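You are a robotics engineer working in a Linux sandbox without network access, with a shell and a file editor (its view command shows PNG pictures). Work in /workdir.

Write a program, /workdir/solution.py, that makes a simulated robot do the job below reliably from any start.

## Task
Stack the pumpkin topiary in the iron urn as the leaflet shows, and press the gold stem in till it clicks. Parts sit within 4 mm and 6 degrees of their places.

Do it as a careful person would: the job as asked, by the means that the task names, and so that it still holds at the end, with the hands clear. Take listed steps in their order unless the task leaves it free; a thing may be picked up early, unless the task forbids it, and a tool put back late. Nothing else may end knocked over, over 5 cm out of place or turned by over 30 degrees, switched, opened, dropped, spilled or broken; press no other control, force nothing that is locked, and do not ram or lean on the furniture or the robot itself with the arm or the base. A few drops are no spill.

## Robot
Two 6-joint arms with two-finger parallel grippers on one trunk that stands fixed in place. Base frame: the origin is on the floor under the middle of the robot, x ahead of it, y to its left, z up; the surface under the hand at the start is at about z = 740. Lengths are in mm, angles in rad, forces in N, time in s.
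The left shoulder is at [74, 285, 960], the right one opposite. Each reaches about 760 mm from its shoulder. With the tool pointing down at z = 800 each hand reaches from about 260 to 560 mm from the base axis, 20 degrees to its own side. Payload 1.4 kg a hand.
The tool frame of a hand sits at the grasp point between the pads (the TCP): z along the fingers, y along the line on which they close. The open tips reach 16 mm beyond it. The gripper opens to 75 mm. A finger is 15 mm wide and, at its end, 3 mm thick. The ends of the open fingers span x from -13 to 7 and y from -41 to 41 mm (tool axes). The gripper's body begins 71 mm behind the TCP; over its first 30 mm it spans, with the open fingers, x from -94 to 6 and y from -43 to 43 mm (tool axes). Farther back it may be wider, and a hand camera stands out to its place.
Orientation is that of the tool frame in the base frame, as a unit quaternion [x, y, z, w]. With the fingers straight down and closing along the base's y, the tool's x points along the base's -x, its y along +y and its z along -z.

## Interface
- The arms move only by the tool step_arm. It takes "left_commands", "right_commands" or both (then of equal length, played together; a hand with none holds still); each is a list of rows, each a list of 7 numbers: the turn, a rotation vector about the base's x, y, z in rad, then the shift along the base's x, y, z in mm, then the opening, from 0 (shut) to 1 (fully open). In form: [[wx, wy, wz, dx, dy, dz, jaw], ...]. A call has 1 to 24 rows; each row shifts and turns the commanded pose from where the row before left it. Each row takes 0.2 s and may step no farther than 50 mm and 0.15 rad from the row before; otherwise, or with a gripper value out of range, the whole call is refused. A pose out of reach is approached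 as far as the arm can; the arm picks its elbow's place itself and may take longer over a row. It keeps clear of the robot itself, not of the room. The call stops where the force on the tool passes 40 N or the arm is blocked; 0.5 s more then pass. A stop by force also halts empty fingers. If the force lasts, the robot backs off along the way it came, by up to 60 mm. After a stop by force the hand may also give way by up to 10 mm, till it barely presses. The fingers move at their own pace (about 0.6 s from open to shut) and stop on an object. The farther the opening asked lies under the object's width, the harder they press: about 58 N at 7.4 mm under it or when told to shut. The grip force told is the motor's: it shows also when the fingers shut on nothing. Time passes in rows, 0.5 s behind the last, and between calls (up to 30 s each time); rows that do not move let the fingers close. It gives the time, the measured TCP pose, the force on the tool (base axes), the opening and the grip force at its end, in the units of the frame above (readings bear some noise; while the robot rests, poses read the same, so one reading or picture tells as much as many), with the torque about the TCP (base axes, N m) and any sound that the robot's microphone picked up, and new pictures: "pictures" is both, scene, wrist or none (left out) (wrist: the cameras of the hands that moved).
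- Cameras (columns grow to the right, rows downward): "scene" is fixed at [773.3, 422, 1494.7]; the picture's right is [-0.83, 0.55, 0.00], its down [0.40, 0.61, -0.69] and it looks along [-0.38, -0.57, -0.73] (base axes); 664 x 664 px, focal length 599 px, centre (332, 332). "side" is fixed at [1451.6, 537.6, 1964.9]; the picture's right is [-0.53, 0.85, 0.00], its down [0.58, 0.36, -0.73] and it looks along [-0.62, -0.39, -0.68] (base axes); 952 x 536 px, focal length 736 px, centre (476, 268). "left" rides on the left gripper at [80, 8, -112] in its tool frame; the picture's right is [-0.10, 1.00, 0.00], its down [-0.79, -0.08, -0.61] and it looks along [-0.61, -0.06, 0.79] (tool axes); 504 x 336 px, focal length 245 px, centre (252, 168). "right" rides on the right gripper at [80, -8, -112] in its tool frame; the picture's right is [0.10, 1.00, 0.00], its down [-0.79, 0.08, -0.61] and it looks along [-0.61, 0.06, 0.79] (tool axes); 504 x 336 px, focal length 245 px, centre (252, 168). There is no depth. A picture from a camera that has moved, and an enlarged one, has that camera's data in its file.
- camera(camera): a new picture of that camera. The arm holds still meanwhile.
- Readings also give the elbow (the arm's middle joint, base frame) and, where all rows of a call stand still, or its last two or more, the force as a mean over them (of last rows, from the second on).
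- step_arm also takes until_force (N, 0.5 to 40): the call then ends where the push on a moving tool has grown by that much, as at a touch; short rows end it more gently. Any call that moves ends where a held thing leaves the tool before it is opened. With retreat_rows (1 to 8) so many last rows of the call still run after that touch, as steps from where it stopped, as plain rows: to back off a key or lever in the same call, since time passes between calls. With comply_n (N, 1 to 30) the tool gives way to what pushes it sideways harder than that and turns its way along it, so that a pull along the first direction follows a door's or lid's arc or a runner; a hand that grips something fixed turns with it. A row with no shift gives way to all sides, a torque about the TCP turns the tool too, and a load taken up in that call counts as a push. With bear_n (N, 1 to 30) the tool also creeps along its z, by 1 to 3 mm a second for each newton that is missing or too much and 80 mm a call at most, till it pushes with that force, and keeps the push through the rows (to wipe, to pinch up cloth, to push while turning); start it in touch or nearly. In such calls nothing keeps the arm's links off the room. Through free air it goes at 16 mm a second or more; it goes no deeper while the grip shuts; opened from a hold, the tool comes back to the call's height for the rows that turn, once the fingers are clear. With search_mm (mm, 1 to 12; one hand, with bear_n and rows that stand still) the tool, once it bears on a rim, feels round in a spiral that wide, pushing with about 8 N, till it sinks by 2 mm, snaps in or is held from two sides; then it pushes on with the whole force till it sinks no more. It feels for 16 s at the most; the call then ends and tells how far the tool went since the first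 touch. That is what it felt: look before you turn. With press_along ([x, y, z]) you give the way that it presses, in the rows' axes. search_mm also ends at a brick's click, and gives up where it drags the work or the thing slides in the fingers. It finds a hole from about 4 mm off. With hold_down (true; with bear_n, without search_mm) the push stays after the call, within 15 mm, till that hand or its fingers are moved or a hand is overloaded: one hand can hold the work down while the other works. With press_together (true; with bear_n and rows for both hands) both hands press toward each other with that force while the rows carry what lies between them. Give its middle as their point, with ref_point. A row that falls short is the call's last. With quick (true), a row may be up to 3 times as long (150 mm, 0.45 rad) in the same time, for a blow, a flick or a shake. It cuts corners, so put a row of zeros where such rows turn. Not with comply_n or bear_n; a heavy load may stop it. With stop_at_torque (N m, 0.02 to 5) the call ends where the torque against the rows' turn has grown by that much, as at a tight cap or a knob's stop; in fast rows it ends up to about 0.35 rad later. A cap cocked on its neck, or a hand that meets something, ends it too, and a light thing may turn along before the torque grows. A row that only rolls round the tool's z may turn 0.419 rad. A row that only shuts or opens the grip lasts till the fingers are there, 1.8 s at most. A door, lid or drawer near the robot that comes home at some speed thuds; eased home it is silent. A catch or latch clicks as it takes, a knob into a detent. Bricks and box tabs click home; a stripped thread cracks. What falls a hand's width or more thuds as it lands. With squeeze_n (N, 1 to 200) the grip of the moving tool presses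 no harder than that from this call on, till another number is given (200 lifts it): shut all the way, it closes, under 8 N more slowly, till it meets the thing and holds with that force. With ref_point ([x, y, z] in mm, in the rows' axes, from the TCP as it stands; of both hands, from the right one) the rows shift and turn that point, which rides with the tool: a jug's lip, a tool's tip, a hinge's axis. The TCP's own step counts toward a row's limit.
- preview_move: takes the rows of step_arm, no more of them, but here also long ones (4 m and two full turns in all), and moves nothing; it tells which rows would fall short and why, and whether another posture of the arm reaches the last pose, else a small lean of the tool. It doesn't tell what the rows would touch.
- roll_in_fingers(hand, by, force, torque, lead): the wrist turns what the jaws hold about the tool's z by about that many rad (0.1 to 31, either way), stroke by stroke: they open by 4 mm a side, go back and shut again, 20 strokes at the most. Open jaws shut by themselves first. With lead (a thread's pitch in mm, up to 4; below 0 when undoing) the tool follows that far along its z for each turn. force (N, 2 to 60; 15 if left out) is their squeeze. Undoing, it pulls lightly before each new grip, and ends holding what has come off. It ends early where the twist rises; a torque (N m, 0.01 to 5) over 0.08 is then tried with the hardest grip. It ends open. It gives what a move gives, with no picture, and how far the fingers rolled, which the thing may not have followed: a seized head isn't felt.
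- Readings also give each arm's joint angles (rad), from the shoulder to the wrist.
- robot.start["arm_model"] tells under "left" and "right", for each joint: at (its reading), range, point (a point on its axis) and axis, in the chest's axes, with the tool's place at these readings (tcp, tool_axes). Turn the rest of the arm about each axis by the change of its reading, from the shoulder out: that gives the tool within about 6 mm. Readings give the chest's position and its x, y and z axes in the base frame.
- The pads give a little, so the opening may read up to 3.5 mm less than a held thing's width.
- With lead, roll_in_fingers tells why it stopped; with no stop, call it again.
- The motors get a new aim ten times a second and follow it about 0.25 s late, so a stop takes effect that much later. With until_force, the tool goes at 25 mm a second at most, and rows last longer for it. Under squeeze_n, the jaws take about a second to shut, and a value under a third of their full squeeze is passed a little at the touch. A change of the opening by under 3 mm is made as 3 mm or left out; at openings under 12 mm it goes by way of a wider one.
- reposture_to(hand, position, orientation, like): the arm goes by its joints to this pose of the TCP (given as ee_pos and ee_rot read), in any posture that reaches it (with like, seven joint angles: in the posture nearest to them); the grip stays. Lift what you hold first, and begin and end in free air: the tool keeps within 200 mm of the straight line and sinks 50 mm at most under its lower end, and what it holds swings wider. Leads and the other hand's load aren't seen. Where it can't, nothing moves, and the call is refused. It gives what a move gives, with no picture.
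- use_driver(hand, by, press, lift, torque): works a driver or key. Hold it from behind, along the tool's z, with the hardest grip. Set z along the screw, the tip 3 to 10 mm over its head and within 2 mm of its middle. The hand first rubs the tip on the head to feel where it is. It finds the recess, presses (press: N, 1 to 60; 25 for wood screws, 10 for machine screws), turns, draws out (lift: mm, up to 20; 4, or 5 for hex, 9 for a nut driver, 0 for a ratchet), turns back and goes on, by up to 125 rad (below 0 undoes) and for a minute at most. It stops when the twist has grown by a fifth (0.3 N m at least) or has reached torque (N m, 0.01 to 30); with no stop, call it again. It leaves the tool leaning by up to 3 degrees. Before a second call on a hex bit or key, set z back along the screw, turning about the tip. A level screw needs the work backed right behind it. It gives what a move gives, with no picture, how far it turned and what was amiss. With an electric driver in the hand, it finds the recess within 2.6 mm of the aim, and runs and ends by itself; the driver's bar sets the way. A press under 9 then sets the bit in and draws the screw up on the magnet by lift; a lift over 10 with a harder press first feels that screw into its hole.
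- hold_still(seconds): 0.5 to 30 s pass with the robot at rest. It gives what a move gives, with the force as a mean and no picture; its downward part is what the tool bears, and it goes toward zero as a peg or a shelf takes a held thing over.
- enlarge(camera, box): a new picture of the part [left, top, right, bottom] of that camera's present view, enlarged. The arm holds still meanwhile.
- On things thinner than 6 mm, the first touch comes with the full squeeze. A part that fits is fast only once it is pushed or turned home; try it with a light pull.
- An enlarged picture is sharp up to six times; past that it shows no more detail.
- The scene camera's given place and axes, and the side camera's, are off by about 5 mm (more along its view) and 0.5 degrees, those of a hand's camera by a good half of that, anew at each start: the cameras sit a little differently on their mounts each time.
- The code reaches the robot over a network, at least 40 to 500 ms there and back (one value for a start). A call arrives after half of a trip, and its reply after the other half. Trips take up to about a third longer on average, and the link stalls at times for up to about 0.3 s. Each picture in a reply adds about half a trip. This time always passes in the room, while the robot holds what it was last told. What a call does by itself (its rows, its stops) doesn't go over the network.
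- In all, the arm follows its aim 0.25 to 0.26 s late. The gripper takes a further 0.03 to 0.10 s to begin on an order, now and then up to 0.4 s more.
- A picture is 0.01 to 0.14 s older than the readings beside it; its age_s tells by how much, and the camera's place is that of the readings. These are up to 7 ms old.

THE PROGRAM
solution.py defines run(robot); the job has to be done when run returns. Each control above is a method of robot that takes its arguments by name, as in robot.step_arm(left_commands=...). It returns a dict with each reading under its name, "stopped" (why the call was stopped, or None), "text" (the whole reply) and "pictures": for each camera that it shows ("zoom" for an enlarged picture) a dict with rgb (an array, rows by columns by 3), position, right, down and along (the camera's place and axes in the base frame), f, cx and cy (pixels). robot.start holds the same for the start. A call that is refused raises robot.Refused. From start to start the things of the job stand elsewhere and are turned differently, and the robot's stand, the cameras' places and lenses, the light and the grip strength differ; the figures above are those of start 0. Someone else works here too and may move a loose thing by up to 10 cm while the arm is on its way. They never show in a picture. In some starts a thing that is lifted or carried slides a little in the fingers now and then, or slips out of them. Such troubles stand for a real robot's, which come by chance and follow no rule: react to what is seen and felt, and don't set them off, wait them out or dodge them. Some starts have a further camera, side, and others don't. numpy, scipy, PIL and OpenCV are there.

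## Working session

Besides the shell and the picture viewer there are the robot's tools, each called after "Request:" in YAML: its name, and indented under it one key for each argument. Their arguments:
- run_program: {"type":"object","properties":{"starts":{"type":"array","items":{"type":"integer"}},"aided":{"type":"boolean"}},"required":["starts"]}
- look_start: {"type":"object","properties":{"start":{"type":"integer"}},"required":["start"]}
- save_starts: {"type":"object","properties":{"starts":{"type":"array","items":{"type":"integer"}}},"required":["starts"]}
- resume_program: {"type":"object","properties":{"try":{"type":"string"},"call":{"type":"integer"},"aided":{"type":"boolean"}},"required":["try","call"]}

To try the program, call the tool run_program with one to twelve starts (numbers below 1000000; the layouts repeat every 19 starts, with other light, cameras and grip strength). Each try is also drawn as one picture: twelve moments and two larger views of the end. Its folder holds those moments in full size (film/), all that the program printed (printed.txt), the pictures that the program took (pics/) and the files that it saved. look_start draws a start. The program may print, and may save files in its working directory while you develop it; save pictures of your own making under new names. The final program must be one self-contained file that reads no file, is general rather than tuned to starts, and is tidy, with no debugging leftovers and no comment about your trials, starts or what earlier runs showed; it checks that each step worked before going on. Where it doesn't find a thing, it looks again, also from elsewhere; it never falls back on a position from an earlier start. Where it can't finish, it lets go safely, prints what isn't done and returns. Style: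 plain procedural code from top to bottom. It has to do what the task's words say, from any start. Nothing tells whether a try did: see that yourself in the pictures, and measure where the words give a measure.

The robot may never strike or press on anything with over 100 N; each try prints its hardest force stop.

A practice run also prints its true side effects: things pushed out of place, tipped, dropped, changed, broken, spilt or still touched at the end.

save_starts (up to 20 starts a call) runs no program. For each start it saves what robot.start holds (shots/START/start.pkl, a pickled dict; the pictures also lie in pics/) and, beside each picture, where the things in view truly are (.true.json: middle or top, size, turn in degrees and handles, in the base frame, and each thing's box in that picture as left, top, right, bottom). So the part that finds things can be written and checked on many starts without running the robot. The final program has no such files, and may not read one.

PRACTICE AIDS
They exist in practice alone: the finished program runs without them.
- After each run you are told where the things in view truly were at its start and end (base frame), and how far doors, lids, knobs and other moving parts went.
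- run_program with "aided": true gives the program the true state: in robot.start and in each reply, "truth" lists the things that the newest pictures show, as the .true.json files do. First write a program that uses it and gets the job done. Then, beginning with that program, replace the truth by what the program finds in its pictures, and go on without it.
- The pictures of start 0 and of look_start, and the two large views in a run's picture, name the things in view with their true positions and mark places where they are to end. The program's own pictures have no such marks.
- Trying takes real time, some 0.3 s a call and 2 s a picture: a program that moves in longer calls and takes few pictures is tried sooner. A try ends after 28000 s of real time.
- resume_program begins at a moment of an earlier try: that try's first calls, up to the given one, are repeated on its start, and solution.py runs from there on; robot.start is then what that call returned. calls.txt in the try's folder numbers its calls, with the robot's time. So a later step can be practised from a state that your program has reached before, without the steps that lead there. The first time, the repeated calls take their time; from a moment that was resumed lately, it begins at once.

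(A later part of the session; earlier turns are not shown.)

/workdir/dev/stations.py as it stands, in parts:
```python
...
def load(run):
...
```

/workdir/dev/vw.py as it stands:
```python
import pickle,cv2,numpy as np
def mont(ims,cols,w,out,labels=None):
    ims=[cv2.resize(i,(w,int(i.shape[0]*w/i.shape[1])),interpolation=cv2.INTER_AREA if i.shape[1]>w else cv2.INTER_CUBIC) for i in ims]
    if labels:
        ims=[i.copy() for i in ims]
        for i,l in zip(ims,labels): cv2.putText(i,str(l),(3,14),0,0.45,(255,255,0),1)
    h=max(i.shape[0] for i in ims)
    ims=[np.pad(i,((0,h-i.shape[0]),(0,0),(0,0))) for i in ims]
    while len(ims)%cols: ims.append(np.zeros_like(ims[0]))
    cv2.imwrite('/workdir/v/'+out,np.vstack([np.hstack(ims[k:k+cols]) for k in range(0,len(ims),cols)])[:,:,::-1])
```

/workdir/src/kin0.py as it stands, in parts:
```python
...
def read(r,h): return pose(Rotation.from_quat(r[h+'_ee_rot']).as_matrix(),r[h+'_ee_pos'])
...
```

```bash
cd /workdir; cat parts/5_find.py parts/6_plan.py
```

```text
# ---------------------------------------------------------------- finding things

SYMMETRY = {"urn": 90 * DEG, "collar": 60 * DEG, "pumpkin": 36 * DEG, "holder": 180 * DEG,
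            "rest": 0, "dowel": 0, "stem": 360 * DEG}
HOLDER_HOLES = [shift(x, 0, 6) for x in (-55, 0, 55)]


def kind(name):
    return name.split()[-1]


def resting_poses(name):
    """The ways a thing can rest on the table at the origin, with the doubt about each."""
    if kind(name) == "stem":
        rests = [shift(0, 0, 9.6) @ spin(X, side * 106 * DEG) for side in (1, -1)]
        rests = [shift(0, 12 * side, 0) @ rest for side, rest in zip((1, -1), rests)]
        return [spin(Z, yaw) @ rest for rest in rests for yaw in np.arange(0, 360, 20) * DEG], \
            doubt(15, 0.7, 4, 10)
    step = 12 * DEG
    yaws = np.arange(0, max(SYMMETRY[kind(name)] - 0.01, 0.01), step)
    return [spin(Z, yaw) for yaw in yaws], doubt(15, 0.15, 0.15, 8 if len(yaws) > 1 else 0.1)


def candidates(picture, name):
    """Places on the table where the picture shows a patch of the thing's colour and size."""
    into, colour = inv(where(picture["camera"])), tint(picture, paint_of(name)).copy()
    for other in found():
        points = carry(into @ where(other), MESHES[other]["points"])
        if points[:, 2].min() > 20:
            hull = cv2.convexHull(project(picture, points).astype(np.int32))
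            cv2.fillConvexPoly(colour, hull, 0)
            cv2.polylines(colour, [hull], True, 0, 3)
    radius, height = {"urn": (40, 95), "collar": (45, 3), "pumpkin": (28, 25), "holder": (50, 18),
                      "rest": (20, 12), "dowel": (13, 5), "stem": (13, 7)}[kind(name)]
    xs, ys = np.arange(100, 900, 2.5), np.arange(-750, 750, 2.5)
    spots = np.c_[(*grid(xs, ys), np.full(len(xs) * len(ys), TABLE + height))]
    plan = sample(colour, project(picture, carry(into, spots)).reshape(len(xs), len(ys), 2))
    score = (cv2.GaussianBlur(plan, (0, 0), 0.55 * radius / 2.5)
             - cv2.GaussianBlur(plan, (0, 0), 1.2 * radius / 2.5))
    peaks = (score == cv2.dilate(score, np.ones((15, 15)))) & (score > max(0.1, score.max() / 3))
    return spots[peaks.ravel()][np.argsort(-score[peaks])[:3]]


def seek(picture, name):
    """Find a thing anew in a whole picture, checking each candidate on an enlarged one."""
    camera = picture["camera"]
    poses.pop(name, None)
    rests, deviations = resting_poses(name)
    for x, y, _ in candidates(picture, name):
        guesses = [shift(x, y, TABLE) @ rest for rest in rests]
        points = np.vstack([carry(guess, MESHES[name]["points"][::3]) for guess in guesses])
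        box = box_around(camera, points, 25)
        if box is not None:
            close = snapshot(camera, box)
            assume(name, guesses[0], None, deviations)
            if sight(close, name, guesses, support=0.55):
                if name == "dowel holder":
                    for dowel, hole in zip(DOWELS, HOLDER_HOLES):
                        if dowel not in poses:
                            assume(dowel, hole, name, doubt(0.4, 0.3, 1.0, 0.1))
                return True
            del poses[name]
    return False


def leaflet_places():
    x, y, turn = grid(np.arange(300, 1000, 15), np.arange(-700, 700, 20), np.arange(-45, 46, 5))
    return shift(x, y, TABLE) @ spin(Z, np.arctan2(y, x) / 2 + (turn - 90) * DEG)


def leaflet_evidence(picture, places):
    """How well the picture shows a white board, with table around its foot, at each place."""
    across, up = grid(np.linspace(-195, 195, 7), (12, 60, 150, 260))
    board = carry(LEAFLET_FACE, np.c_[across, 0 * up, up])
    around = np.r_[np.c_[np.linspace(-195, 195, 7), np.full(7, -18), np.zeros(7)],
                   carry(LEAFLET_FACE, [(x, 0, z) for x in (-230, 230) for z in (5, 40, 80, 120)])]
    white, blue = tint(picture, "white"), tint(picture, "table")
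    frames, evidence = (inv(where(picture["camera"])) @ places).astype(np.float32), 0
    for points, votes in ((board, 0.5 * white - 2 * blue), (around, blue - white)):
        pixels = project(picture, carry(frames, points.astype(np.float32)))
        u, v = np.moveaxis(np.clip(pixels, 0, picture["size"] - 1).astype(int), -1, 0)
        evidence = evidence + (cv2.blur(votes, (3, 3))[v, u] * in_view(picture, pixels)).sum(1)
    return evidence


# ---------------------------------------------------------------- room to move

FINGER_BALLS = 30
random = np.random.default_rng(0)


def extent(name):
    """A thing's greatest radius, and the heights of its foot and its top."""
    points = MESHES[name]["points"]
    return norm(points[:, :2], axis=1).max(), points[:, 2].min(), points[:, 2].max()


def prism(frame, bottom, top, radius=0.0, half_x=0.0, half_y=0.0):
    """An upright box with rounded sides: a cylinder, or a plain box."""
    return inv(frame @ shift(0, 0, (bottom + top) / 2)), (half_x, half_y, (top - bottom) / 2, radius)


def bulk(name):
    frame, (radius, foot, top) = where(name), extent(name)
    if name == "leaflet":
        return [prism(frame @ LEAFLET_FACE, -5, 310, 10, 210, 0),
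                prism(frame @ shift(0, 135, 0), 0, 140, 10, 210, 65)]
    return {"urn": [prism(frame, 0, top, 50), prism(frame, 0, 15, 0, 42, 42)],
            "collar": [prism(frame, 0, 2.8, radius), prism(frame, 0, top, 18.2)],
            "pumpkin": [prism(frame, 0, top, 0.8 * radius), prism(frame, 0, 0.85 * top, radius)],
            "holder": [prism(frame, 0, top, 0, 80, 25)],
            "stem": [prism(frame @ shift(2, 0, 0), foot, top, 10, 2)],
            }.get(kind(name), [prism(frame, foot, top, radius)])


def distances(points, prisms):
    """How far each point is from the nearest of the prisms."""
    points = points.astype(np.float32)
    nearest = np.full(points.shape[:-1], 999, np.float32)
    for frame, (half_x, half_y, half_z, radius) in prisms:
        x, y, z = np.moveaxis(np.abs(carry(frame.astype(np.float32), points)), -1, 0)
        out = np.hypot(np.maximum(x - half_x, 0), np.maximum(y - half_y, 0)) - radius
        nearest = np.minimum(nearest, np.hypot(np.maximum(out, 0), np.maximum(z - half_z, 0)))
    return nearest


def held(hand):
    return next((name for name in found() if parents[name] == TOOL[hand]), None)


def surroundings(hand, ignore=None):
    """The prisms of the things and the other arm's balls, as this arm has to avoid them."""
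    other = OTHER[hand]
    balls = arm_balls(other, now[other + "_opening"])
    balls = balls[balls[:, 4] > 4]
    return ([piece for name in found() if name not in (ignore, held(hand)) for piece in bulk(name)],
            balls_at(other, read_joints(other), balls), balls[:, 4])


def load_balls(hand):
    """Balls that cover what the hand holds."""
    name = held(hand)
    if name is None:
        return np.zeros((0, 5))
    radius, foot, top = extent(name)
    if kind(name) == "collar":
        angle = np.arange(12) * 30 * DEG
        centres, size = np.c_[np.cos(angle), np.sin(angle), 0 * angle] * (radius - 6) + (0, 0, 3), 6
    elif kind(name) == "pumpkin":
        centres, size = [(0, 0, top / 2)], radius
    else:
        size = min(radius, 10)
        centres = [(0, 0, z) for z in np.linspace(foot + size / 2, top - size / 2, 4)]
    return np.array([(6, *centre, size) for centre in carry(poses[name], centres)])


def clearances(hand, joints, balls, around):
    """For a stack of postures: each ball's centre, and its room to all but the table."""
    prisms, others, other_sizes = around
    centres, outer = balls_at(hand, joints, balls), balls[:, 0] >= 3
    room = distances(centres, prisms)
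    squares = (centres ** 2).sum(-1)[..., None] + (others ** 2).sum(-1) - 2 * centres @ others.T
    room = np.minimum(room, (np.sqrt(np.abs(squares)) - other_sizes).min(-1))
    # The robot keeps clear of itself by its readings, so both those and the true pose count.
    stand = [prism(PLATFORM, -30, 30, 0, 120, 430), prism(shift(-40), 870, 1600, 35)]
    column = [prism(shoulder(hand), -90, 40, 48)]
    links = shoulder(hand) @ link_frames(joints)
    frames = links[:, balls[:, 0].astype(int)]
    as_read = (frames[..., :3, :3] @ balls[:, 1:4, None])[..., 0] + frames[..., :3, 3]
    as_true = carry(shoulder(hand) @ inv(poses[hand + " base"]), centres)
    for points in (as_read, as_true):
        room = np.minimum(room, distances(points, stand) - 2)
        upper_arm = distances(carry(inv(links[:, 1]), points), [prism(shift(), 0, UPPER_ARM, 40)])
        own = np.minimum(distances(points, column), upper_arm)
        room = np.where(outer, np.minimum(room, own), room)
    return centres, room - balls[:, 4]


def find_path(hand, goal, opening):
    """Postures from the present one to the goal with room between them, or None."""
    start, around = read_joints(hand), surroundings(hand)
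    balls = np.r_[arm_balls(hand, opening), load_balls(hand)]

    def room_at(joints):
        centres, room = clearances(hand, joints, balls, around)
        return centres, np.minimum(room, centres[..., 2] - balls[:, 4] - TABLE)

    ends, end_room = room_at(np.array([start, goal]))

    def free(a, b):
        count = int(np.abs(b - a) @ (450, 450, 350, 200, 170, 110) / 22) + 2
        centres, room = room_at(np.linspace(a, b, count))
        allowed = 0.8 * end_room[:, None] - 2 + 0.1 * norm(centres - ends[:, None], axis=-1)
        return (room > np.minimum(allowed.min(0), 24)).all()

    if free(start, goal):
        return [start, goal]
    vias = start + random.uniform(-0.1, 1.1, (400, 1)) * (goal - start) - (0, 0.25, 0, 0, 0, 0)
    vias += random.normal(size=(400, 6)) * (0.25, 0.35, 0.35, 0.4, 0.3, 0.3)
    vias = vias[spare(vias) > 0.05]
    vias = vias[room_at(vias)[1].min(1) > 25]
    from_start, from_goal = [], []
    for via in sorted(vias, key=lambda via: norm(via - start) + norm(via - goal))[:120]:
        reached, leads_on = free(start, via), free(via, goal)
        if reached and leads_on:
            return [start, via, goal]
        pairs = ([(via, later) for later in from_goal[:4]] if reached else
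                 [(earlier, via) for earlier in from_start[:4]] if leads_on else [])
        for earlier, later in pairs:
            if free(earlier, later):
                return [start, earlier, later, goal]
        from_start += [via] * bool(reached)
        from_goal += [via] * bool(leads_on)
    return None


def strain(joints):
    """The cost of a posture: near a joint's limit, or with the wrist far off straight."""
    margins = np.minimum(joints - JOINT_LOW, JOINT_HIGH - joints)
    cost = (np.clip(1 - margins / 0.35, 0, None) ** 2).sum(-1)
    cost += 0.3 * joints[..., 4] ** 2 + 0.1 * joints[..., 5] ** 2
    return np.where(spare(joints) > 0.03, cost, np.inf)


def viewpoints(hand, target, low, high, floor):
    """Postures, best first, with the camera inside a box and the target clear of the fingers."""
    spots = random.uniform(low, high, (3000, 3))
    ray = target - spots
    frames = (shift(*spots.T) @ spin(Z, np.arctan2(ray[:, 1], ray[:, 0]))
              @ spin(Y, np.arctan2(norm(ray[:, :2], axis=1), ray[:, 2]))
              @ spin(Z, np.pi / 2 + random.uniform(-1.2, 1.2, len(ray))) @ spin(X, -19 * DEG))
    joints = joints_for(hand, frames @ inv(poses[hand]))
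    joints = joints[np.argsort(strain(joints))[:min(500, np.isfinite(strain(joints)).sum())]]
    if not len(joints):
        return joints
    balls = np.r_[arm_balls(hand, FULL_OPENING), load_balls(hand)]
    centres, room = clearances(hand, joints, balls, surroundings(hand))
    return joints[(room.min(1) > 28) & ((centres[..., 2] - balls[:, 4]).min(1) > floor)]


# ---------------------------------------------------------------- choosing grasps

def grip_width(name):
    return {"dowel": 9.8, "collar": 36.0, "stem": 13.0}.get(kind(name), 2 * extent(name)[0])


def open_width(name):
    return min(FULL_OPENING, grip_width(name) + (12 if kind(name) == "stem" else 18))


def hover_height(name):
    return 0.5 * extent(name)[2] + 33 if kind(name) == "pumpkin" else 40.0


def grasps(name):
    """Tool poses in the thing's frame that pinch it across its axis, each with a cost."""
    slopes, cants, depths = np.arange(-60, 95, 4), [0], [10.0]
    if kind(name) == "pumpkin":
        slopes, cants, depths = np.arange(-60, 95, 6), [-26, -14, 0, 14, 26], [5.0]
    elif kind(name) != "collar":
        slopes, depths = np.arange(-150, 155, 5), [8.5, 11, 13.5]
    azimuth, slope, cant, depth = grid(np.arange(0, 360, 9) * DEG, slopes * DEG,
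                                       np.array(cants) * DEG, depths)
    height = {"dowel": 32.0, "stem": 12.5, "pumpkin": extent(name)[2] / 2 + 1,
              "collar": 4.4 + 5.5 * np.cos(slope) + 6 * np.abs(np.sin(slope))}[kind(name)]
    tools = (shift(0, 0, height) @ spin(Z, azimuth) @ spin(X, cant) @ spin(Y, -slope) @ DOWN
             @ shift(-0.5, 0, -depth))
    liked = 70 * DEG if kind(name) == "stem" else 27 * DEG
    return tools, (slope - liked) ** 2 + 12 * cant ** 2 + 0.15 * (depth - depths[0])


def way_out(tools, height):
    """Where open fingers withdraw to: up, and back along the tool."""
    return shift(0, 0, 0.6 * height) @ tools @ shift(0, 0, -0.6 * height)


def pick_stations(name, tools):
    return [tools, shift(0, 0, hover_height(name) / 2) @ tools,
            shift(0, 0, hover_height(name)) @ tools]


def place_stations(name, tools, entry):
    return [tools, shift(0, 0, entry + 14) @ tools, way_out(tools, hover_height(name))]


def station_costs(hand, name, stations, around=None):
    """The cost of bringing the hand to each row of stations; room counts if `around` is given."""
    cost, postures = np.zeros(len(stations[0])), []
    closing = np.abs(stations[0][:, 2, 1])
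    cost[closing > 0.45] = np.inf
    if kind(name) in ("dowel", "stem"):
        cost += 25 * closing ** 2
    for tools in stations:
        usable = np.isfinite(cost)
        postures.append(np.zeros((len(cost), 6)))
        postures[-1][usable] = joints_for(hand, tools[usable])
        cost[usable] += strain(postures[-1][usable]) / len(stations)
    for joints in postures if around else ():
        usable = np.isfinite(cost)
        if usable.any():
            balls = arm_balls(hand, open_width(name))
            centres, room = clearances(hand, joints[usable], balls, around)
            over_table = centres[..., 2] - balls[:, 4] - TABLE
            # A fingertip that touches the table at first rises again as the fingers shut.
            over_table[:, :FINGER_BALLS] += 4 * closing[usable, None]
            wide = np.minimum(room, over_table)[:, FINGER_BALLS:].min(1)
            fine = room[:, :FINGER_BALLS].min(1)
            tight = np.clip(1 - wide / 25, 0, 1) ** 2 + np.clip(1 - fine / 6, 0, 1) ** 2
            blocked = np.minimum(room, over_table).min(1) < 0.4
            cost[usable] += np.where(blocked, np.inf, tight)
    return cost


def placing_costs(hand, name, tools, seats, entry, around):
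    """For each grasp: the cost of putting the thing at the best of its seats, and that seat."""
    targets = seats[:, None] @ tools
    rough = station_costs(hand, name, place_stations(name, targets.reshape(-1, 4, 4), entry))
    best = rough.reshape(len(seats), -1).argmin(0)
    stations = place_stations(name, targets[best, np.arange(len(tools))], entry)
    return station_costs(hand, name, stations, around), seats[best]


def cheapest(costs, count):
    return np.argsort(costs)[:min(count, np.isfinite(costs).sum())]


def picking_costs(hand, name, start, tools, costs, around):
    """The grasps' costs with that of the pick added; only the likeliest are checked for room."""
    usable = cheapest(costs, len(costs))
    rough = costs[usable] + station_costs(hand, name, pick_stations(name, start @ tools[usable][:]))
    usable, total = usable[cheapest(rough, 1500)], np.full(len(costs), np.inf)
    if len(usable):
        stations = pick_stations(name, start @ tools[usable])
        total[usable] = costs[usable] + station_costs(hand, name, stations, around)
    return total


def best_transfer(name, start, seats, entry):
    """The best single grasp that takes the thing to one of the seats: (cost, hand, grasp)."""
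    tools, costs = grasps(name)
    best = (np.inf, None, None)
    for hand in SIDE:
        around = surroundings(hand, name)
        picking = picking_costs(hand, name, start, tools, costs, around)
        usable = cheapest(picking, 900)
        if len(usable):
            total = picking[usable] + placing_costs(hand, name, tools[usable], seats, entry, around)[0]
            total *= random.uniform(1, 1.03, len(total))
            if total.min() < best[0]:
                best = (total.min(), hand, tools[usable[total.argmin()]])
    return best
```

```bash
cd /workdir; cat dev/lib.py dev/sf.py dev/f3.py dev/f4.py dev/p1.py
```

```text
import os
os.environ['OMP_NUM_THREADS']=os.environ['OPENBLAS_NUM_THREADS']='1'
import glob,pickle,json,sys,time
for f in sorted(glob.glob('/workdir/parts/[0-9]_*.py')): exec(compile(open(f).read(),f,'exec'))
np.set_printoptions(precision=2,suppress=True,linewidth=200)
sys.path.insert(0,'/workdir/dev')
from vw import mont
TN={'iron topiary urn':'urn','red leaf collar':'red collar','yellow leaf collar':'yellow collar','brown leaf collar':'brown collar','large orange stacking pumpkin':'orange pumpkin','medium white stacking pumpkin':'white pumpkin','small green stacking pumpkin':'green pumpkin','topiary leaflet':'leaflet'}
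def tname(t): return TN.get(t['name'],t['name'])
def shot_truth(s):
    T={}
    for f in glob.glob(f'/workdir/shots/{s}/pics/*.true.json'):
        for t in json.load(open(f))['things']: T[(tname(t),tuple(t['centre']))]=t
    return list(T.values())
class Fake:
    """replays start pictures; enlarge is an upsampled crop"""
    def __init__(s,start): s.start=start;s.n=0
    def camera(s,camera): s.last=s.start['pictures'][camera];return dict(pictures={camera:s.last})
    def enlarge(s,camera,box):
        p=s.start['pictures'][camera];k=2;l,t,r,b=box;s.n+=1
        s.last=dict(p,rgb=cv2.resize(p['rgb'][t:b,l:r],None,fx=k,fy=k,interpolation=cv2.INTER_CUBIC),f=p['f']*k,cx=(p['cx']-l)*k,cy=(p['cy']-t)*k)
        return dict(pictures={'zoom':s.last})
def overlay(rgb,pic,names=None,k=2):
    im=cv2.resize(rgb,None,fx=k,fy=k,interpolation=cv2.INTER_CUBIC);B=scenery(pic['camera'])
    for n in names or found()+list(TOOL.values()):
        Z_=relative(n,pic['camera'])[0];l=outline(pic,n,Z_,B)
        if l is None: continue
        for p,pa in zip(project(pic,carry(Z_,l['points'])),l['paint']): cv2.circle(im,(int(p[0]*16*k-8),int(p[1]*16*k-8)),14,(0,255,0) if pa else (255,0,255),-1,16,4)
    return im
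STARTS=sorted(int(d) for d in os.listdir('/workdir/shots') if d.isdigit())
def load_start(s): return pickle.load(open(f'/workdir/shots/{s}/start.pkl','rb'))
from scipy.spatial import cKDTree
def shapefit(views,setp,p,sd,iters=4,width=None):
    """views: dicts with pic,name,expected,spread,seen,blockers,pre(callable). p: params"""
    p0=p.copy()
    for it in range(iters):
        H=np.diag(1/sd**2);b=(p0-p)/sd**2;res=[];D=[];sup=[]
        for v in views:
            v['pre']();setp(p);pic=v['pic'];n=v['name']
            fit=fit_outline(pic,n,v['seen'],v['expected'],v['spread'],v['blockers'])
            if fit is None: continue
            seen=v['seen']=fit['measured'][0];sup.append(fit['support']);D.append(gap(v['expected'],seen))
            l=outline(pic,n,seen,v['blockers']);P=carry(seen,l['points']);N=l['normals'];px=project(pic,P)
            sc=pic['f']/seen[2,3];w=max(1.0,.3*sc)*(2.5 if it<iters//2 else 1.3)
            off,cl=find_edges(pic,px,N,w*1.3)
            push=np.c_[N,-(N*P[:,:2]).sum(1)/P[:,2]]*pic['f']/P[:,2:];A=np.c_[push,np.cross(P-seen[:3,3],push)]
            B=np.zeros((len(P),len(p)))
            for j in range(len(p)):
                q=p.copy();e=sd[j]*.15;q[j]+=e;setp(q);l2=outline(pic,n,seen,v['blockers']);p2=project(pic,carry(seen,l2['points']))
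                d,k=cKDTree(np.c_[p2,l2['normals']*4]).query(np.c_[px,N*4]);ok=(l2['normals'][k]*N).sum(1)>.97
                B[:,j]=np.where(ok,((p2[k]-px)*(N+l2['normals'][k])/2).sum(1)/e,0)
            t=cl/(w*w+off**2)*min(1,150/len(off));Si=inv(v['spread'])
            AA=A.T@(A*t[:,None])+Si;AB=A.T@(B*t[:,None]);a=A.T@(t*off)-Si@D[-1]
            H+=B.T@(B*t[:,None])-AB.T@np.linalg.solve(AA,AB);b+=B.T@(t*off)-AB.T@np.linalg.solve(AA,a)
            res.append(off[cl>.5]/sc)
        p=p+np.linalg.solve(H,b);D=np.array(D)*[1,1,1,57,57,57]
        print(it,'res %.3f'%np.median(np.abs(np.concatenate(res))),'sup %.2f'%np.mean(sup),'mean',D.mean(0),'sd',D.std(0),flush=True)
    setp(p);return p
exec(open('/workdir/dev/lib.py').read());exec(open('/workdir/dev/sf.py').read())
views=[]
for s in STARTS:
    R=Fake(load_start(s));begin(R)
    for h in SIDE:
        poses[h][:3,3]=[80.05,7.8*SIDE[h],-111.56]
        pic=snapshot(h);B=scenery(h);e,J=relative(TOOL[h],h);sp=J@covariance@J.T+model_noise(pic,TOOL[h],e)*.1
        l=outline(pic,TOOL[h],e,B);sc,seen=search(pic,TOOL[h],l,e,sp);pic['tints']={'dark':pic['tints']['dark']};del pic['colour']
        views.append(dict(pic=pic,name=TOOL[h],expected=e,spread=sp,seen=seen,blockers=([],B[1][:0]),pre=lambda:None))
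now['left_opening']=now['right_opening']=75
def setp(p):
    global FINGER_SECTIONS
    xf,xt,zt,i0,i1,o0,o1,o2,xb,z1,o3=p
    xs=lambda z:xt+(xb-xt)*(zt-z)/(zt+36);ins=lambda z:i0+i1*(zt-z)/50
    FINGER_SECTIONS=np.array([(-94,xf,ins(-62),27,-62),(xs(-38),xf,ins(-38),o2,-38),(xs(z1),xf,ins(z1),o1,z1),(xs(zt-1.5),xf,ins(zt-1.5),o0,zt-1.5),(xs(zt)+1,xf-1,ins(zt)+.4,o3,zt)])
def fingers_mesh(opening):
    x0, x1, inner, outer, z = FINGER_SECTIONS.T
    inner, outer = inner + opening / 2, outer + opening / 2
    return joined(*[skin(slab(np.c_[x0, x1, y0, y1, z]), plain=[0,1]) for y0, y1 in ((inner, outer), (-outer, -inner))])
p=np.array([6.5,-5,15.3,0,1.7,3,7.5,16.5,-51,-14,2.3])
p=shapefit(views,setp,p,np.array([.3,1,.3,.2,.5,.5,1,1.5,2,2,.5]),6);print(p);print(FINGER_SECTIONS)
exec(open('/workdir/dev/lib.py').read())
ORDER=["red collar","yellow collar","orange pumpkin","urn","white pumpkin","green pumpkin","brown collar","dowel holder","stem rest","gold stem"]
places=leaflet_places();ims=[]
for s in map(int,sys.argv[1:]):
    R=Fake(load_start(s));begin(R);T={tname(t):t for t in shot_truth(s)};t0=time.time()
    pic=snapshot('scene');rgb=R.last['rgb'];out=[]
    ev=leaflet_evidence(pic,places);t1=time.time()
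    assume('leaflet',places[ev.argmax()],None,doubt(1,1,1,1))
    for n in ORDER:
        ok=seek(pic,n)
        if ok:
            W=where(n);t=T.get(n,dict(centre=[0,0],yaw=0));e=W[:2,3]-t['centre'][:2];sy=SYMMETRY[kind(n)] or 1e-3
            out.append('%s %d,%d/%d'%(n[:3],*e,np.degrees((heading(W)-np.radians(t['yaw'])+sy/2)%sy-sy/2)))
        else: out.append(n[:3].upper()+'--')
    print(s,R.n,'%.1f %.1f'%(t1-t0,time.time()-t1),' | '.join(out),'lea %.0f'%ev.max(),flush=True)
    im=overlay(rgb,pic,k=1);q=project(pic,carry(inv(where('scene'))@where('leaflet'),MESHES['leaflet']['points']));cv2.polylines(im,[cv2.convexHull(q.astype('i4'))],True,(255,0,0),2);ims.append(im)
mont(ims,5,380,'f4.png')
exec(open('/workdir/dev/lib.py').read())
STACK=(("dowel",79.5,18.5),("red collar",98,28.5),("orange pumpkin",112,14.5),("dowel",145.5,18.5),("yellow collar",164,28.5),("white pumpkin",178,14.5),("dowel",205.5,18.5),("brown collar",224,28.5),("green pumpkin",238,14.5),("gold stem",278,12))
places=leaflet_places()
def setup(s,side=1):
    R=Fake(load_start(s));begin(R);pic=snapshot('scene');ev=leaflet_evidence(pic,places)
    assume('leaflet',places[ev.argmax()],None,doubt(1,1,1,1));d=0
    for t in shot_truth(s):
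        n=tname(t);T=shift(*t['centre'][:2],t['foot_top_z'][0])@spin(Z,t['yaw']*DEG)
        if n=='dowel': n=DOWELS[d];d+=1
        if n=='gold stem': T=shift(*t['centre'][:2],749.6)@spin(Z,t['yaw']*DEG)@shift(-2,12*side,0)@spin(X,side*106*DEG)
        if n!='leaflet': assume(n,T,None,doubt(1,1,1,1))
    for h in SIDE: setq(h,np.array([.6*SIDE[h],-.6,1.9,1.2,0,0]))
def setq(h,q):
    T=shoulder(h)@link_frames(q)[6];now[h+'_ee_pos']=T[:3,3];now[h+'_ee_rot']=Rotation.from_matrix(T[:3,:3]).as_quat()
    a=q*(-SIDE[h],1,1,1,SIDE[h],SIDE[h])+(0,0,0,0,np.pi/2,0);now[h+'_joint angles']=[a[0],a[1],0,*a[2:]]
if __name__=='__main__':
  for s in map(int,sys.argv[1:]):
    setup(s);out=[];left=list(DOWELS);t0=time.time()
    for n,z,entry in STACK:
        sy={'dowel':20*DEG,'gold stem':90*DEG}.get(n) or SYMMETRY[kind(n)]
        seats=where('urn')@shift(0,0,z)@spin(Z,np.arange(0,6.28,sy))
        r=[(*best_transfer(m,where(m),seats,entry),m) for m in (left if n=='dowel' else [n])]
        c,h,g,m=min(r,key=lambda r:r[0])
        if n=='dowel': left.remove(m)
        out.append('%s %s'%(n[:3],'%s%.1f/%d'%(h[0],c,np.degrees(np.arccos(-g[2,2]))) if h else '----'))
        poses[m]=seats[0]
    print(s,'%.0fs'%(time.time()-t0),' | '.join(out),flush=True)
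```

```bash
cd /workdir; cat solution.py | head -150; ls runs runs/006_start8 runs/006_start8/pics | head -60; cat dev/ls.py dev/vw.py dev/t3.py; cat shots/8/pics/*scene.true.json | head -c 2500
```

```text
import numpy as np, pickle, time
import cv2
from scipy.spatial.transform import Rotation
np.set_printoptions(precision=2,suppress=True,linewidth=200)
SIDE={'left':1.0,'right':-1.0}
def turn(v): return Rotation.from_rotvec(v).as_matrix()
def rotvec(R): return Rotation.from_matrix(R).as_rotvec()
def pose(R=np.eye(3),p=(0,0,0)):
    T=np.eye(4);T[:3,:3]=R;T[:3,3]=p;return T
def inv(T): return pose(T[:3,:3].T,-T[:3,:3].T@T[:3,3])
def rx(a): c,s=np.cos(a),np.sin(a);return np.array([[1,0,0],[0,c,-s],[0,s,c]])
def ry(a): c,s=np.cos(a),np.sin(a);return np.array([[c,0,s],[0,1,0],[-s,0,c]])
def rz(a): c,s=np.cos(a),np.sin(a);return np.array([[c,-s,0],[s,c,0],[0,0,1]])
DOWN=np.diag([-1.,1,-1])
def joints(r,h):
    q=np.array(r[h+'_joint angles'])[[0,1,3,4,5,6]]
    q[4]-=np.pi/2
    return q*np.array([-SIDE[h],1,1,1,SIDE[h],SIDE[h]])
def frames(h,q):
    steps=[pose(rz(q[0]),(60,300*SIDE[h],960)),pose(ry(q[1]),(20,0,0)),pose(ry(q[2]-np.pi/2),(0,0,264)),pose(ry(q[3]-np.pi/2),(245,0,60)),pose(rx(q[4]),(0,0,-74)),pose(rz(q[5])),pose(DOWN,(-44,0,-166.3))]
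    out=[];T=np.eye(4)
    for s in steps:
        T=T@s;out.append(T)
    return out
def fk(h,q): return frames(h,q)[-1]
LO=np.array([-2.58,-1.535,0.26,-1.535,-1.535,-2.059]);HI=np.array([2.58,2.059,3.054,1.535,1.535,2.059])
def ik(h,T):
    R=T[:3,:3]@DOWN
    w=T[:3,3]+R@[44,0,166.3]-[60,300*SIDE[h],960]
    q1=np.arctan2(w[1],w[0])
    L=rz(-q1)@R
    pitch=np.arctan2(L[0,2],L[2,2]); q5=-np.arcsin(np.clip(L[1,2],-1,1)); q6=np.arctan2(L[1,0],L[1,1])
    x=np.hypot(w[0],w[1])-20+74*np.sin(pitch); z=w[2]+74*np.cos(pitch)
    fore=np.hypot(245,60)
    c=(x*x+z*z-264**2-fore**2)/(2*264*fore)
    if abs(c)>1: return None
    b=np.arccos(c); q2=np.arctan2(x,z)-np.arctan2(fore*np.sin(b),264+fore*c); q3=b+np.arctan2(60,245)
    q=np.array([q1,q2,q3,pitch+np.pi-q2-q3,q5,q6])
    return q if np.all(q>LO) and np.all(q<HI) else None
def tool(p,heading,tilt): return pose(rz(heading)@ry(-tilt)@DOWN,p)
def read(r,h): return pose(Rotation.from_quat(r[h+'_ee_rot']).as_matrix(),r[h+'_ee_pos'])
def diff(A,B): return np.r_[B[:3,3]-A[:3,3],np.degrees(rotvec(B[:3,:3]@A[:3,:3].T))]
def rows_to(A,B,jaw,mm=40,rad=0.12):
    w=rotvec(B[:3,:3]@A[:3,:3].T);d=B[:3,3]-A[:3,3]
    n=max(1,int(np.ceil(max(np.linalg.norm(w)/rad,np.linalg.norm(d)/mm))))
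    return [[*map(float,w/n),*map(float,d/n),float(jaw)]]*n
def radial(h,p): return np.arctan2(p[1]-300*SIDE[h],p[0]-60)
LOG=[]
def project(pic,P):
    d=np.atleast_2d(P)-pic['position']
    z=d@pic['along']
    return np.c_[pic['cx']+pic['f']*(d@pic['right'])/z,pic['cy']+pic['f']*(d@pic['down'])/z],z
def zoom(robot,cam,pic,P,size,tag,state=None):
    (u,v),z=project(pic,P)[0][0],project(pic,P)[1][0]
    H,W=pic['rgb'].shape[:2]
    hh=max(H/12,size*pic['f']/z/2);hh=min(hh,H/2);hw=hh*W/H
    u=np.clip(u,hw,W-hw);v=np.clip(v,hh,H-hh)
    r=robot.enlarge(camera=cam,box=[int(u-hw),int(v-hh),int(u+hw),int(v+hh)])
    LOG.append(dict(tag=tag,cam=cam,pic=r['pictures']['zoom'],state=state,truth=r.get('truth')))
    return r
def strip(r): return {k:v for k,v in r.items() if k not in('pictures','text')}
class Arm:
    def __init__(s,robot,h): s.robot=robot;s.h=h;s.cmd=read(robot.start,h);s.jaw=1.0;s.r=robot.start
    def go(s,T,jaw=None,still=1,mm=40,rad=0.12,**kw):
        if jaw is not None: s.jaw=jaw
        rows=rows_to(s.cmd,T,s.jaw,mm,rad)+[[0,0,0,0,0,0,s.jaw]]*still;s.cmd=T.copy()
        while rows:
            k=kw if len(rows)<=24 else {a:b for a,b in kw.items() if a!='pictures'}
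            s.r=s.robot.step_arm(**{s.h+'_commands':rows[:24]},**k);rows=rows[24:]
            if s.r['stopped']: print('STOP',s.r['stopped']);s.cmd=read(s.r,s.h);break
        return s.r
    def now(s): return read(s.r,s.h)
def short(n):
    for k in ['urn','holder','dowel','red','yellow','brown','orange','white','green','rest','stem','leaflet']:
        if k in n.split(): return k
CAL={'left':([0.15,1.16,0.62,-1.8,0.07,-5.88],[-4.6,-5,1.2,-.0004,-.0234,0]),'right':([0.56,0.48,0.76,-0.86,-1.59,3.59],[-.6,3.8,2.6,-.0014,-.0079,.0004])}
def true_of(h,T):
    o,b=CAL[h];S=np.array([60,300*SIDE[h],960.])
    return pose(turn(b[3:]),S+b[:3])@pose(np.eye(3),-S)@fk(h,ik(h,T)+np.radians(o))
def read_of(h,T):
    R=T.copy()
    for i in range(4): R=R@inv(true_of(h,R))@T
    return R
def up(T,dz): U=T.copy();U[:3,3]+=dz if np.ndim(dz) else [0,0,dz];return U
OUT=open('out.txt','a')
def say(*a): print(*a,file=OUT,flush=True)
def settle(a,T,n=3,**kw):
    R=read_of(a.h,T);a.go(R,**kw)
    for i in range(n):
        d=diff(a.now(),R)
        if np.abs(d[:3]).max()<.6: break
        a.go(up(a.cmd,d[:3]))
    return diff(a.now(),R)
def thing(robot,k,near=None,snap=None):
    r=robot.camera(camera='side');ts=[t for t in r['truth'] if short(t['name'])==k]
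    if not ts: r=robot.camera(camera='scene');ts=[t for t in r['truth'] if short(t['name'])==k]
    if near is not None: ts.sort(key=lambda t:np.linalg.norm(np.array(t['centre'])-near))
    return ts[0]
def show(t): return '%s %s yaw %s tilt %s'%(short(t['name']),t['centre'],t['yaw'],t['tilt'])
def info(a): r=a.r;h=a.h;return 't %.1f tcp %s F %s open %s grip %s stop %s'%(r['time'],true_of(h,a.now())[:3,3].round(1),r[h+'_ft_force'],r[h+'_opening'],r[h+'_grip_force'],r['stopped'])
def extra(r): return [l for l in r['text'].split('\n') if not l.startswith(('left_','right_','chest','time','right joints','left joints'))]
def jgo(a,T,**kw):
    q0=ik(a.h,a.cmd);q1=ik(a.h,T);n=int(np.abs(q1-q0).max()/.06)+1;rows=[]
    for i in range(1,n+1):
        U=fk(a.h,q0+(q1-q0)*i/n);rows+=rows_to(a.cmd,U,a.jaw,48,.145);a.cmd=U
    while rows:
        a.r=a.robot.step_arm(**{a.h+'_commands':rows[:24]});rows=rows[24:]
        if a.r['stopped']: say('STOP',a.r['stopped'])
    return a.go(T,**kw)
def run(robot):
    A={h:Arm(robot,h) for h in SIDE}
    sc=robot.start['pictures']['scene'];a=A['left']
    p=np.array([470,400,1060.]);v=p-sc['position'];v/=np.linalg.norm(v)
    z=np.array([1,-.2,0.]);z-=v*(z@v);z/=np.linalg.norm(z)
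    for name,R in [('side',np.c_[np.cross(v,z),v,z]),('side2',np.c_[np.cross(-v,z),-v,z]),('back',np.c_[v,np.cross(z,v),z])]:
        T=pose(R,p)
        if ik('left',T) is None: say('no',name);continue
        jgo(a,read_of('left',T))
        for jaw in (1,0.13):
            a.go(a.cmd,jaw,still=4)
            st=dict(strip(a.r),true=true_of('left',a.now()))
            zoom(robot,'scene',sc,p-z*45,170,name,st)
            if jaw==1: zoom(robot,'scene',sc,p-z*170,480,name,st)
    a.jaw=1
    home={'right':tool([290,-230,1000],0.6,0.5),'left':tool([290,330,1000],-0.2,0.5)}
    for h in SIDE: jgo(A[h],home[h])
    urn=np.array([317,115,838.])
    steps=[('dowel','right',[342,-80,769],8,47,838,19),('red','left',None,-2,14,866.5,28.5),('orange','right',None,22,52,866.5,14.5),('dowel','right',[333,-25,769],8,47,904,19),('yellow','left',None,-2,14,932.5,28.5),('white','left',None,19,46,932.5,14.5),('dowel','right',[350,-134,769],8,47,964,19),('brown','left',None,-2,14,992.5,28.5),('green','right',None,16,40,992.5,14.5)]
    for k,h,near,below,H,tip,depth in steps:
        a=A[h];t=thing(robot,k,near);tilt=0.5 if k!='green' else .6
        c=np.array([*t['centre'][:2],t['foot_top_z'][1]-below])
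        if below<0: c[2]=740+4.5+16*np.cos(tilt)+7*np.sin(tilt)
        G=tool(c,radial(h,c),tilt)
        a.jaw=1 if k!='dowel' else .5;jgo(a,read_of(h,up(G,110)))
        settle(a,up(G,25),0);e=settle(a,G,mm=10)
        say(k,'at grasp',e,info(a));a.go(a.cmd,0,still=8,squeeze_n=40)
        a.go(read_of(h,up(G,40)),mm=10)
        grip=c[2]-t['foot_top_z'][0]
        p=np.array([*urn[:2],tip+grip+6]);Pp=tool(p,radial(h,p),tilt)
        a.go(read_of(h,up(G,110)))
        m=np.array([300,-150 if h=='right' else 330,p[2]+30]);jgo(a,tool(m,radial(h,m),tilt))
        jgo(a,read_of(h,up(Pp,25)));e=settle(a,Pp,mm=10)
        t=thing(robot,k,p)
        d=urn-t['centre'];d[2]=0;Pp=up(Pp,d);e=settle(a,Pp);say('  over',e,info(a),show(t))
        a.go(up(a.cmd,-depth-6-7),mm=3);say('    down',diff(a.cmd,a.now()),info(a),a.r[h+'_ft_torque'],joints(a.r,h)-ik(h,a.cmd))
        a.go(up(a.cmd,6));a.go(a.cmd,min(1,(a.r[h+'_opening']+20)/75),still=4);a.go(a.cmd@pose(np.eye(3),[0,0,-40]),mm=10)
        t=thing(robot,k,p);say('  end',show(t))
        jgo(a,tool(m,radial(h,m),tilt));jgo(a,home[h])
        pickle.dump(LOG,open('log.pkl','wb'))
runs:
002_start13
005_start4
006_start4
006_start8
007_start4
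008_start4

runs/006_start8:
calls.txt
film
film.png
log.pkl
pics
printed.txt
solution.py

runs/006_start8/pics:
000_left.json
000_left.png
000_right.json
000_right.png
000_scene.json
000_scene.png
000_side.json
000_side.png
001_zoom.json
001_zoom.png
002_zoom.json
002_zoom.png
003_zoom.json
003_zoom.png
004_zoom.json
004_zoom.png
005_zoom.json
005_zoom.png
006_zoom.json
006_zoom.png
007_zoom.json
007_zoom.png
008_zoom.json
008_zoom.png
009_zoom.json
009_zoom.png
010_zoom.json
010_zoom.png
016_right.json
016_right.png
017_zoom.json
017_zoom.png
021_right.json
021_right.png
022_zoom.json
022_zoom.png
025_right.json
025_right.png
027_zoom.json
027_zoom.png
030_right.json
030_right.png
import pickle,json,glob,numpy as np
for s in range(19):
    d=pickle.load(open(f'shots/{s}/start.pkl','rb'))
    th={}
    for f in sorted(glob.glob(f'shots/{s}/pics/*.true.json')):
        for t in json.load(open(f))['things']:
            th[(t['name'],tuple(t['centre']))]=t
    sc=d['pictures']['scene']
    print('==',s,list(d['pictures']),'L',d['left_ee_pos'],'R',d['right_ee_pos'],'chest',d['chest position'],'scene',sc['position'],sc['along'],sc['f'],sc['rgb'].shape, d['pictures']['left']['f'],d['pictures']['left']['rgb'].shape)
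    for k,t in sorted(th.items()):
        print('   ',t['name'][:16].ljust(16),t['centre'],t['size'],t['yaw'],t['tilt'],t['foot_top_z'])
import pickle,cv2,numpy as np
def mont(ims,cols,w,out,labels=None):
    ims=[cv2.resize(i,(w,int(i.shape[0]*w/i.shape[1])),interpolation=cv2.INTER_AREA if i.shape[1]>w else cv2.INTER_CUBIC) for i in ims]
    if labels:
        ims=[i.copy() for i in ims]
        for i,l in zip(ims,labels): cv2.putText(i,str(l),(3,14),0,0.45,(255,255,0),1)
    h=max(i.shape[0] for i in ims)
    ims=[np.pad(i,((0,h-i.shape[0]),(0,0),(0,0))) for i in ims]
    while len(ims)%cols: ims.append(np.zeros_like(ims[0]))
    cv2.imwrite('/workdir/v/'+out,np.vstack([np.hstack(ims[k:k+cols]) for k in range(0,len(ims),cols)])[:,:,::-1])
exec(open('/workdir/dev/stations.py').read())
run=sys.argv[1]
truth,st=load(run)
M={short(t['name']):build(short(t['name']),P0) for t in truth}
rng=np.random.default_rng(0);last={}
for i,s in enumerate(st):
    if s.get('tag')=='jaw': continue
    for t in s['truth']:
        for u in truth:
            if u['name']==t['name']!='dowel': u.update(t)
    s['truth']=[dict(t) for t in truth]
    B=[(M[short(t['name'])],truthT(t)) for t in truth]
    if s['cam']=='scene':
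        s['C'],q,n=fitcam(s,B,s['C0'],[4,4,3,3,2,2,1.5,1.1,1,1,.7],s['pics'])
    else:
        c=[]
        for k in range(7):
            C=s['C0']@last[s['cam']] if k==0 and s['cam'] in last else nudge(s['C0'],np.r_[0,0,0,rng.normal(size=3)*.035*(k>1)])
            c.append(fitcam(s,B,C,[12,10,8,6,6,4,4,3,3,2,2,1.5,1.1],s['pics'][:1]))
            if c[-1][1]>.55: break
        C,q,n=max(c,key=lambda a:a[1])
        s['C'],q,n=fitcam(s,B,C,[1.5,1.1,1,1],s['pics'])
        if q>.35: last[s['cam']]=inv(s['C0'])@s['C']
    s['q']=q
    print(i,s['cam'],round(q,2),n,diff(s['C0'],s['C']))
    for p in s['pics']: p.pop('feat',None)
pickle.dump([s for s in st if 'q' in s],open(f'dev/st_{run}.pkl','wb'))
{"time_s": 0.0, "things": [{"name": "iron topiary urn", "centre": [352.0, 31.0, 789.0], "size": [100.0, 100.0, 98.0], "yaw": 104.0, "tilt": 0, "foot_top_z": [740.0, 838.0], "box": [378, 250, 445, 332]}, {"name": "dowel", "centre": [324.0, -91.0, 769.0], "size": [10.0, 10.0, 47.0], "yaw": -80.0, "tilt": 0, "foot_top_z": [746.0, 793.0], "box": [435, 252, 442, 259]}, {"name": "red leaf collar", "centre": [389.0, 205.0, 747.0], "size": [118.0, 102.0, 14.0], "yaw": 67.0, "tilt": 0, "foot_top_z": [740.0, 754.0], "box": [324, 356, 404, 400]}, {"name": "large orange stacking pumpkin", "centre": [619.0, -150.0, 766.0], "size": [65.0, 65.0, 52.0], "yaw": -87.0, "tilt": 0, "foot_top_z": [740.0, 792.0], "box": [257, 217, 295, 251]}, {"name": "dowel", "centre": [334.0, -145.0, 769.0], "size": [10.0, 10.0, 47.0], "yaw": -80.0, "tilt": 0, "foot_top_z": [746.0, 793.0], "box": [433, 236, 440, 255]}, {"name": "yellow leaf collar", "centre": [359.0, 467.0, 747.0], "size": [106.0, 92.0, 14.0], "yaw": 40.0, "tilt": 0, "foot_top_z": [740.0, 754.0], "box": [305, 480, 384, 543]}, {"name": "medium white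 stacking pumpkin", "centre": [580.0, 88.0, 763.0], "size": [55.0, 55.0, 46.0], "yaw": -176.0, "tilt": 0, "foot_top_z": [740.0, 786.0], "box": [241, 290, 276, 325]}, {"name": "dowel", "centre": [344.0, -199.0, 769.0], "size": [10.0, 10.0, 47.0], "yaw": -80.0, "tilt": 0, "foot_top_z": [746.0, 793.0], "box": [432, 222, 439, 240]}, {"name": "brown leaf collar", "centre": [572.0, 295.0, 747.0], "size": [94.0, 81.0, 14.0], "yaw": -98.0, "tilt": 0, "foot_top_z": [740.0, 754.0], "box": [187, 380, 254, 419]}, {"name": "small green stacking pumpkin", "centre": [531.0, 18.0, 760.0], "size": [46.0, 46.0, 40.0], "yaw": 4.0, "tilt": 0, "foot_top_z": [740.0, 780.0], "box": [286, 276, 315, 304]}, {"name": "gold stem", "centre": [272.0, -117.0, 748.0], "size": [24.0, 20.0, 49.0], "yaw": 88.0, "tilt": 105, "foot_top_z": [727.0, 769.0], "box": [458, 265, 485, 278]}, {"name": "dowel holder", "centre": [334.0, -145.0, 751.0], "size": [160.0, 50.0, 22.0], "yaw": -80.0, "tilt": 0, "foot_top_z": [740.0, 762.0], "box": [420, 232, 454, 289]}, {"name": "stem rest", "centre": [410.0, -230.0, 748.0], "size": [40.0, 40.0, 16.0], "yaw": -90.0, "tilt": 0, "foot_top_z": [740.0, 756.0]}]}
```

```bash
cd /workdir; cat > dev/s1.py <<'E'
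exec(open('/workdir/dev/lib.py').read())
ims=[];lab=[]
for run,idx in (('006_start4',(8,46)),('006_start8',(8,44,46))):
    L=pickle.load(open(f'runs/{run}/log.pkl','rb'))
    for i in idx:
        e=L[i];print(run,i,e.keys(),e['tag'],e['cam'],e['pic']['rgb'].shape,e['pic']['f']);ims.append(e['pic']['rgb']);lab.append(f'{run} {i}')
mont(ims,3,520,'s1.png',lab)
E
python dev/s1.py; cat runs/008_start4/out.txt | head -60; cat runs/008_start4/calls.txt | head -20
```

```text
006_start4 8 dict_keys(['tag', 'cam', 'pic', 'state', 'truth']) stem scene (664, 664, 3) 4453.2
006_start4 46 dict_keys(['tag', 'cam', 'pic', 'state', 'truth']) stem right (336, 504, 3) 633.0
006_start8 8 dict_keys(['tag', 'cam', 'pic', 'state', 'truth']) stem scene (664, 664, 3) 5456.5
006_start8 44 dict_keys(['tag', 'cam', 'pic', 'state', 'truth']) stem right (336, 504, 3) 633.0
006_start8 46 dict_keys(['tag', 'cam', 'pic', 'state', 'truth']) stem right (336, 504, 3) 571.5
dowel at grasp [-0.17 -0.38  0.16 -0.21  0.23  0.08] t 57.2 tcp [342.2 -79.6 784.8] F [0.1, -0.1, 1.0] open 38.1 grip 0.1 stop None
  over [0.23 0.07 0.28 0.12 0.07 0.2 ] t 78.4 tcp [315.8 116.9 882.7] F [0.4, 0.4, -0.4] open 8.7 grip 40.4 stop None dowel [318.0, 113.0, 869.0] yaw -62.0 tilt 0
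    down [ 1.8   3.1  23.36  1.05 -0.81 -0.17] t 81.4 tcp [317.3 120.7 872. ] F [-1.6, -1.5, 8.2] open 8.7 grip 40.1 stop None [-0.16, 0.04, -0.01] [-0.   -0.03 -0.03  0.04 -0.   -0.  ]
  end dowel [317.0, 115.0, 843.0] yaw -65.0 tilt 0
red at grasp [-0.3  -0.28  0.71  0.16  0.52  0.11] t 103.7 tcp [354.3 313.3 761.2] F [0.1, 0.3, 1.6] open 74.8 grip 0.1 stop None
  over [-0.32  0.43 -0.49  0.1   0.13  0.01] t 124.8 tcp [316.3 113.6 894.9] F [-1.0, -0.6, -1.0] open 33.9 grip 35.0 stop None red [318.0, 116.0, 880.0] yaw 6.0 tilt 1
    down [ 0.46  0.08  3.85 -0.37 -0.17  0.06] t 128.4 tcp [316.8 113.  858.5] F [-1.4, 0.6, 4.6] open 33.9 grip 34.5 stop None [0.0, 0.06, -0.02] [ 0.   -0.01 -0.    0.01 -0.   -0.  ]
  end red [317.0, 114.0, 845.0] yaw 6.0 tilt 0
orange at grasp [-0.29  0.45  0.53 -0.35  0.14 -0.11] t 151.2 tcp [ 482.3 -148.4  769.4] F [-0.1, -0.5, 0.3] open 74.8 grip 0.2 stop None
  over [ 0.58 -0.8  -0.26  0.22  0.04 -0.16] t 174.7 tcp [315.4 118.8 902.8] F [-1.0, -0.4, -0.9] open 63.6 grip 34.2 stop None orange [318.0, 112.0, 898.0] yaw -37.0 tilt 1
    down [-0.13 -0.32  5.55  0.11 -0.15  0.13] t 177.5 tcp [315.9 120.4 881.7] F [0.4, 0.2, 2.1] open 63.6 grip 34.4 stop None [-0.07, 0.07, 0.0] [ 0.   -0.01 -0.01  0.01  0.    0.  ]
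  end orange [317.0, 116.0, 878.0] yaw -37.0 tilt 0
dowel at grasp [-0.   -0.13  0.78 -0.08  0.33  0.04] t 199.5 tcp [333.  -25.9 784.3] F [0.5, 0.1, 0.4] open 37.5 grip 0.0 stop None
  over [0.73 0.32 1.3  0.19 0.24 0.14] t 222.8 tcp [315.3 117.6 947.7] F [-0.4, -1.1, 0.3] open 8.7 grip 42.3 stop None dowel [318.0, 112.0, 933.0] yaw -69.0 tilt 0
    down [ 0.78  1.41  7.62  0.25 -0.54 -0.21] t 225.8 tcp [316.2 118.7 923. ] F [0.1, -0.2, 3.1] open 8.7 grip 42.0 stop None [-0.04, 0.03, -0.02] [ 0.   -0.01 -0.02  0.02 -0.01 -0.  ]
  end dowel [317.0, 116.0, 909.0] yaw -69.0 tilt 0
yellow at grasp [ 0.38 -0.1   0.69  0.    0.29  0.11] t 249.1 tcp [537.6 411.1 761.2] F [-0.6, -0.4, 1.5] open 74.8 grip 0.0 stop None
  over [-0.39  0.14 -0.52 -0.07 -0.08 -0.02] t 273.2 tcp [317.4 114.9 960.9] F [-1.5, 0.4, -1.1] open 33.3 grip 35.0 stop None yellow [317.0, 115.0, 946.0] yaw -114.0 tilt 0
    down [-0.23  0.49  3.75 -0.13 -0.12  0.1 ] t 276.8 tcp [317.9 114.8 924.5] F [-1.2, 0.6, 2.4] open 33.3 grip 34.8 stop None [0.01, 0.06, 0.02] [ 0.   -0.01 -0.01  0.01  0.    0.  ]
  end yellow [318.0, 114.0, 911.0] yaw -114.0 tilt 0
white at grasp [ 1.07 -0.15  2.12  0.09  0.15 -0.03] t 300.4 tcp [547.9 104.2 764.9] F [0.1, -0.3, 0.5] open 75.0 grip 0.0 stop None
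  over [ 1.1  -1.08  0.79 -0.47 -0.58  0.06] t 325.5 tcp [315.9 116.1 964.7] F [0.5, 0.2, -0.3] open 53.2 grip 35.2 stop None white [317.0, 115.0, 963.0] yaw -70.0 tilt 0
    down [-0.59  0.71  1.73  0.2   0.04 -0.06] t 328.4 tcp [316.4 115.  942.3] F [0.4, 1.0, 1.7] open 53.2 grip 34.6 stop None [0.06, 0.02, 0.0] [-0.   -0.   -0.01  0.01  0.   -0.  ]
  end white [316.0, 116.0, 941.0] yaw -70.0 tilt 0
dowel at grasp [ 0.24 -0.18  0.22  0.02  0.06  0.14] t 348.0 tcp [ 349.8 -135.8  784.8] F [0.0, 0.4, 0.0] open 37.8 grip 0.0 stop None
  over [ 0.48  0.48  0.3   0.12  0.24 -0.13] t 370.4 tcp [ 315.5  118.5 1008.7] F [0.1, -1.0, -1.0] open 8.7 grip 43.4 stop None dowel [318.0, 111.0, 996.0] yaw -49.0 tilt 0
    down [ 2.24  2.13  8.1   0.9  -0.68  0.21] t 373.5 tcp [317.2 122.3 983. ] F [0.7, 0.4, 2.8] open 8.7 grip 44.0 stop None [-0.05, 0.05, -0.02] [-0.   -0.01 -0.02  0.   -0.    0.  ]
  end dowel [316.0, 116.0, 969.0] yaw -48.0 tilt 0
brown at grasp [ 0.42 -0.25  0.15  0.01  0.4   0.05] t 394.7 tcp [531.6 256.3 761.8] F [-0.2, -0.6, 0.1] open 73.1 grip 0.1 stop None
  over [ 0.06  0.13 -0.93 -0.07 -0.08 -0.02] t 419.6 tcp [ 317.9  114.9 1021.3] F [-0.9, -0.2, -1.6] open 33.9 grip 35.3 stop None brown [316.0, 115.0, 1009.0] yaw -78.0 tilt 1
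    down [ 1.98 -1.6   2.61 -0.32 -0.41  0.11] t 423.4 tcp [321.1 113.  984.1] F [1.1, -0.9, 4.5] open 33.9 grip 35.1 stop None [0.01, 0.05, -0.01] [-0.    0.   -0.01 -0.    0.    0.  ]
  end brown [317.0, 115.0, 971.0] yaw -78.0 tilt 0
green at grasp [ -1.56   0.15 -62.71   0.16   0.52  -0.14] t 443.9 tcp [ 289.4 -213.6  825.4] F [0.4, -0.5, -0.1] open 74.5 grip 0.0 stop None
1 5.4 s step_arm
2 6.5 s step_arm
3 8.1 s step_arm
4 8.2 s enlarge
5 8.4 s enlarge
6 10.5 s step_arm
7 10.7 s enlarge
8 16.2 s step_arm
9 21.6 s step_arm
10 22.6 s step_arm
11 23.7 s step_arm
12 25.7 s step_arm
13 25.8 s enlarge
14 26.0 s enlarge
15 28.1 s step_arm
16 28.2 s enlarge
17 33.8 s step_arm
18 34.8 s step_arm
19 35.8 s step_arm
20 37.9 s step_arm
```

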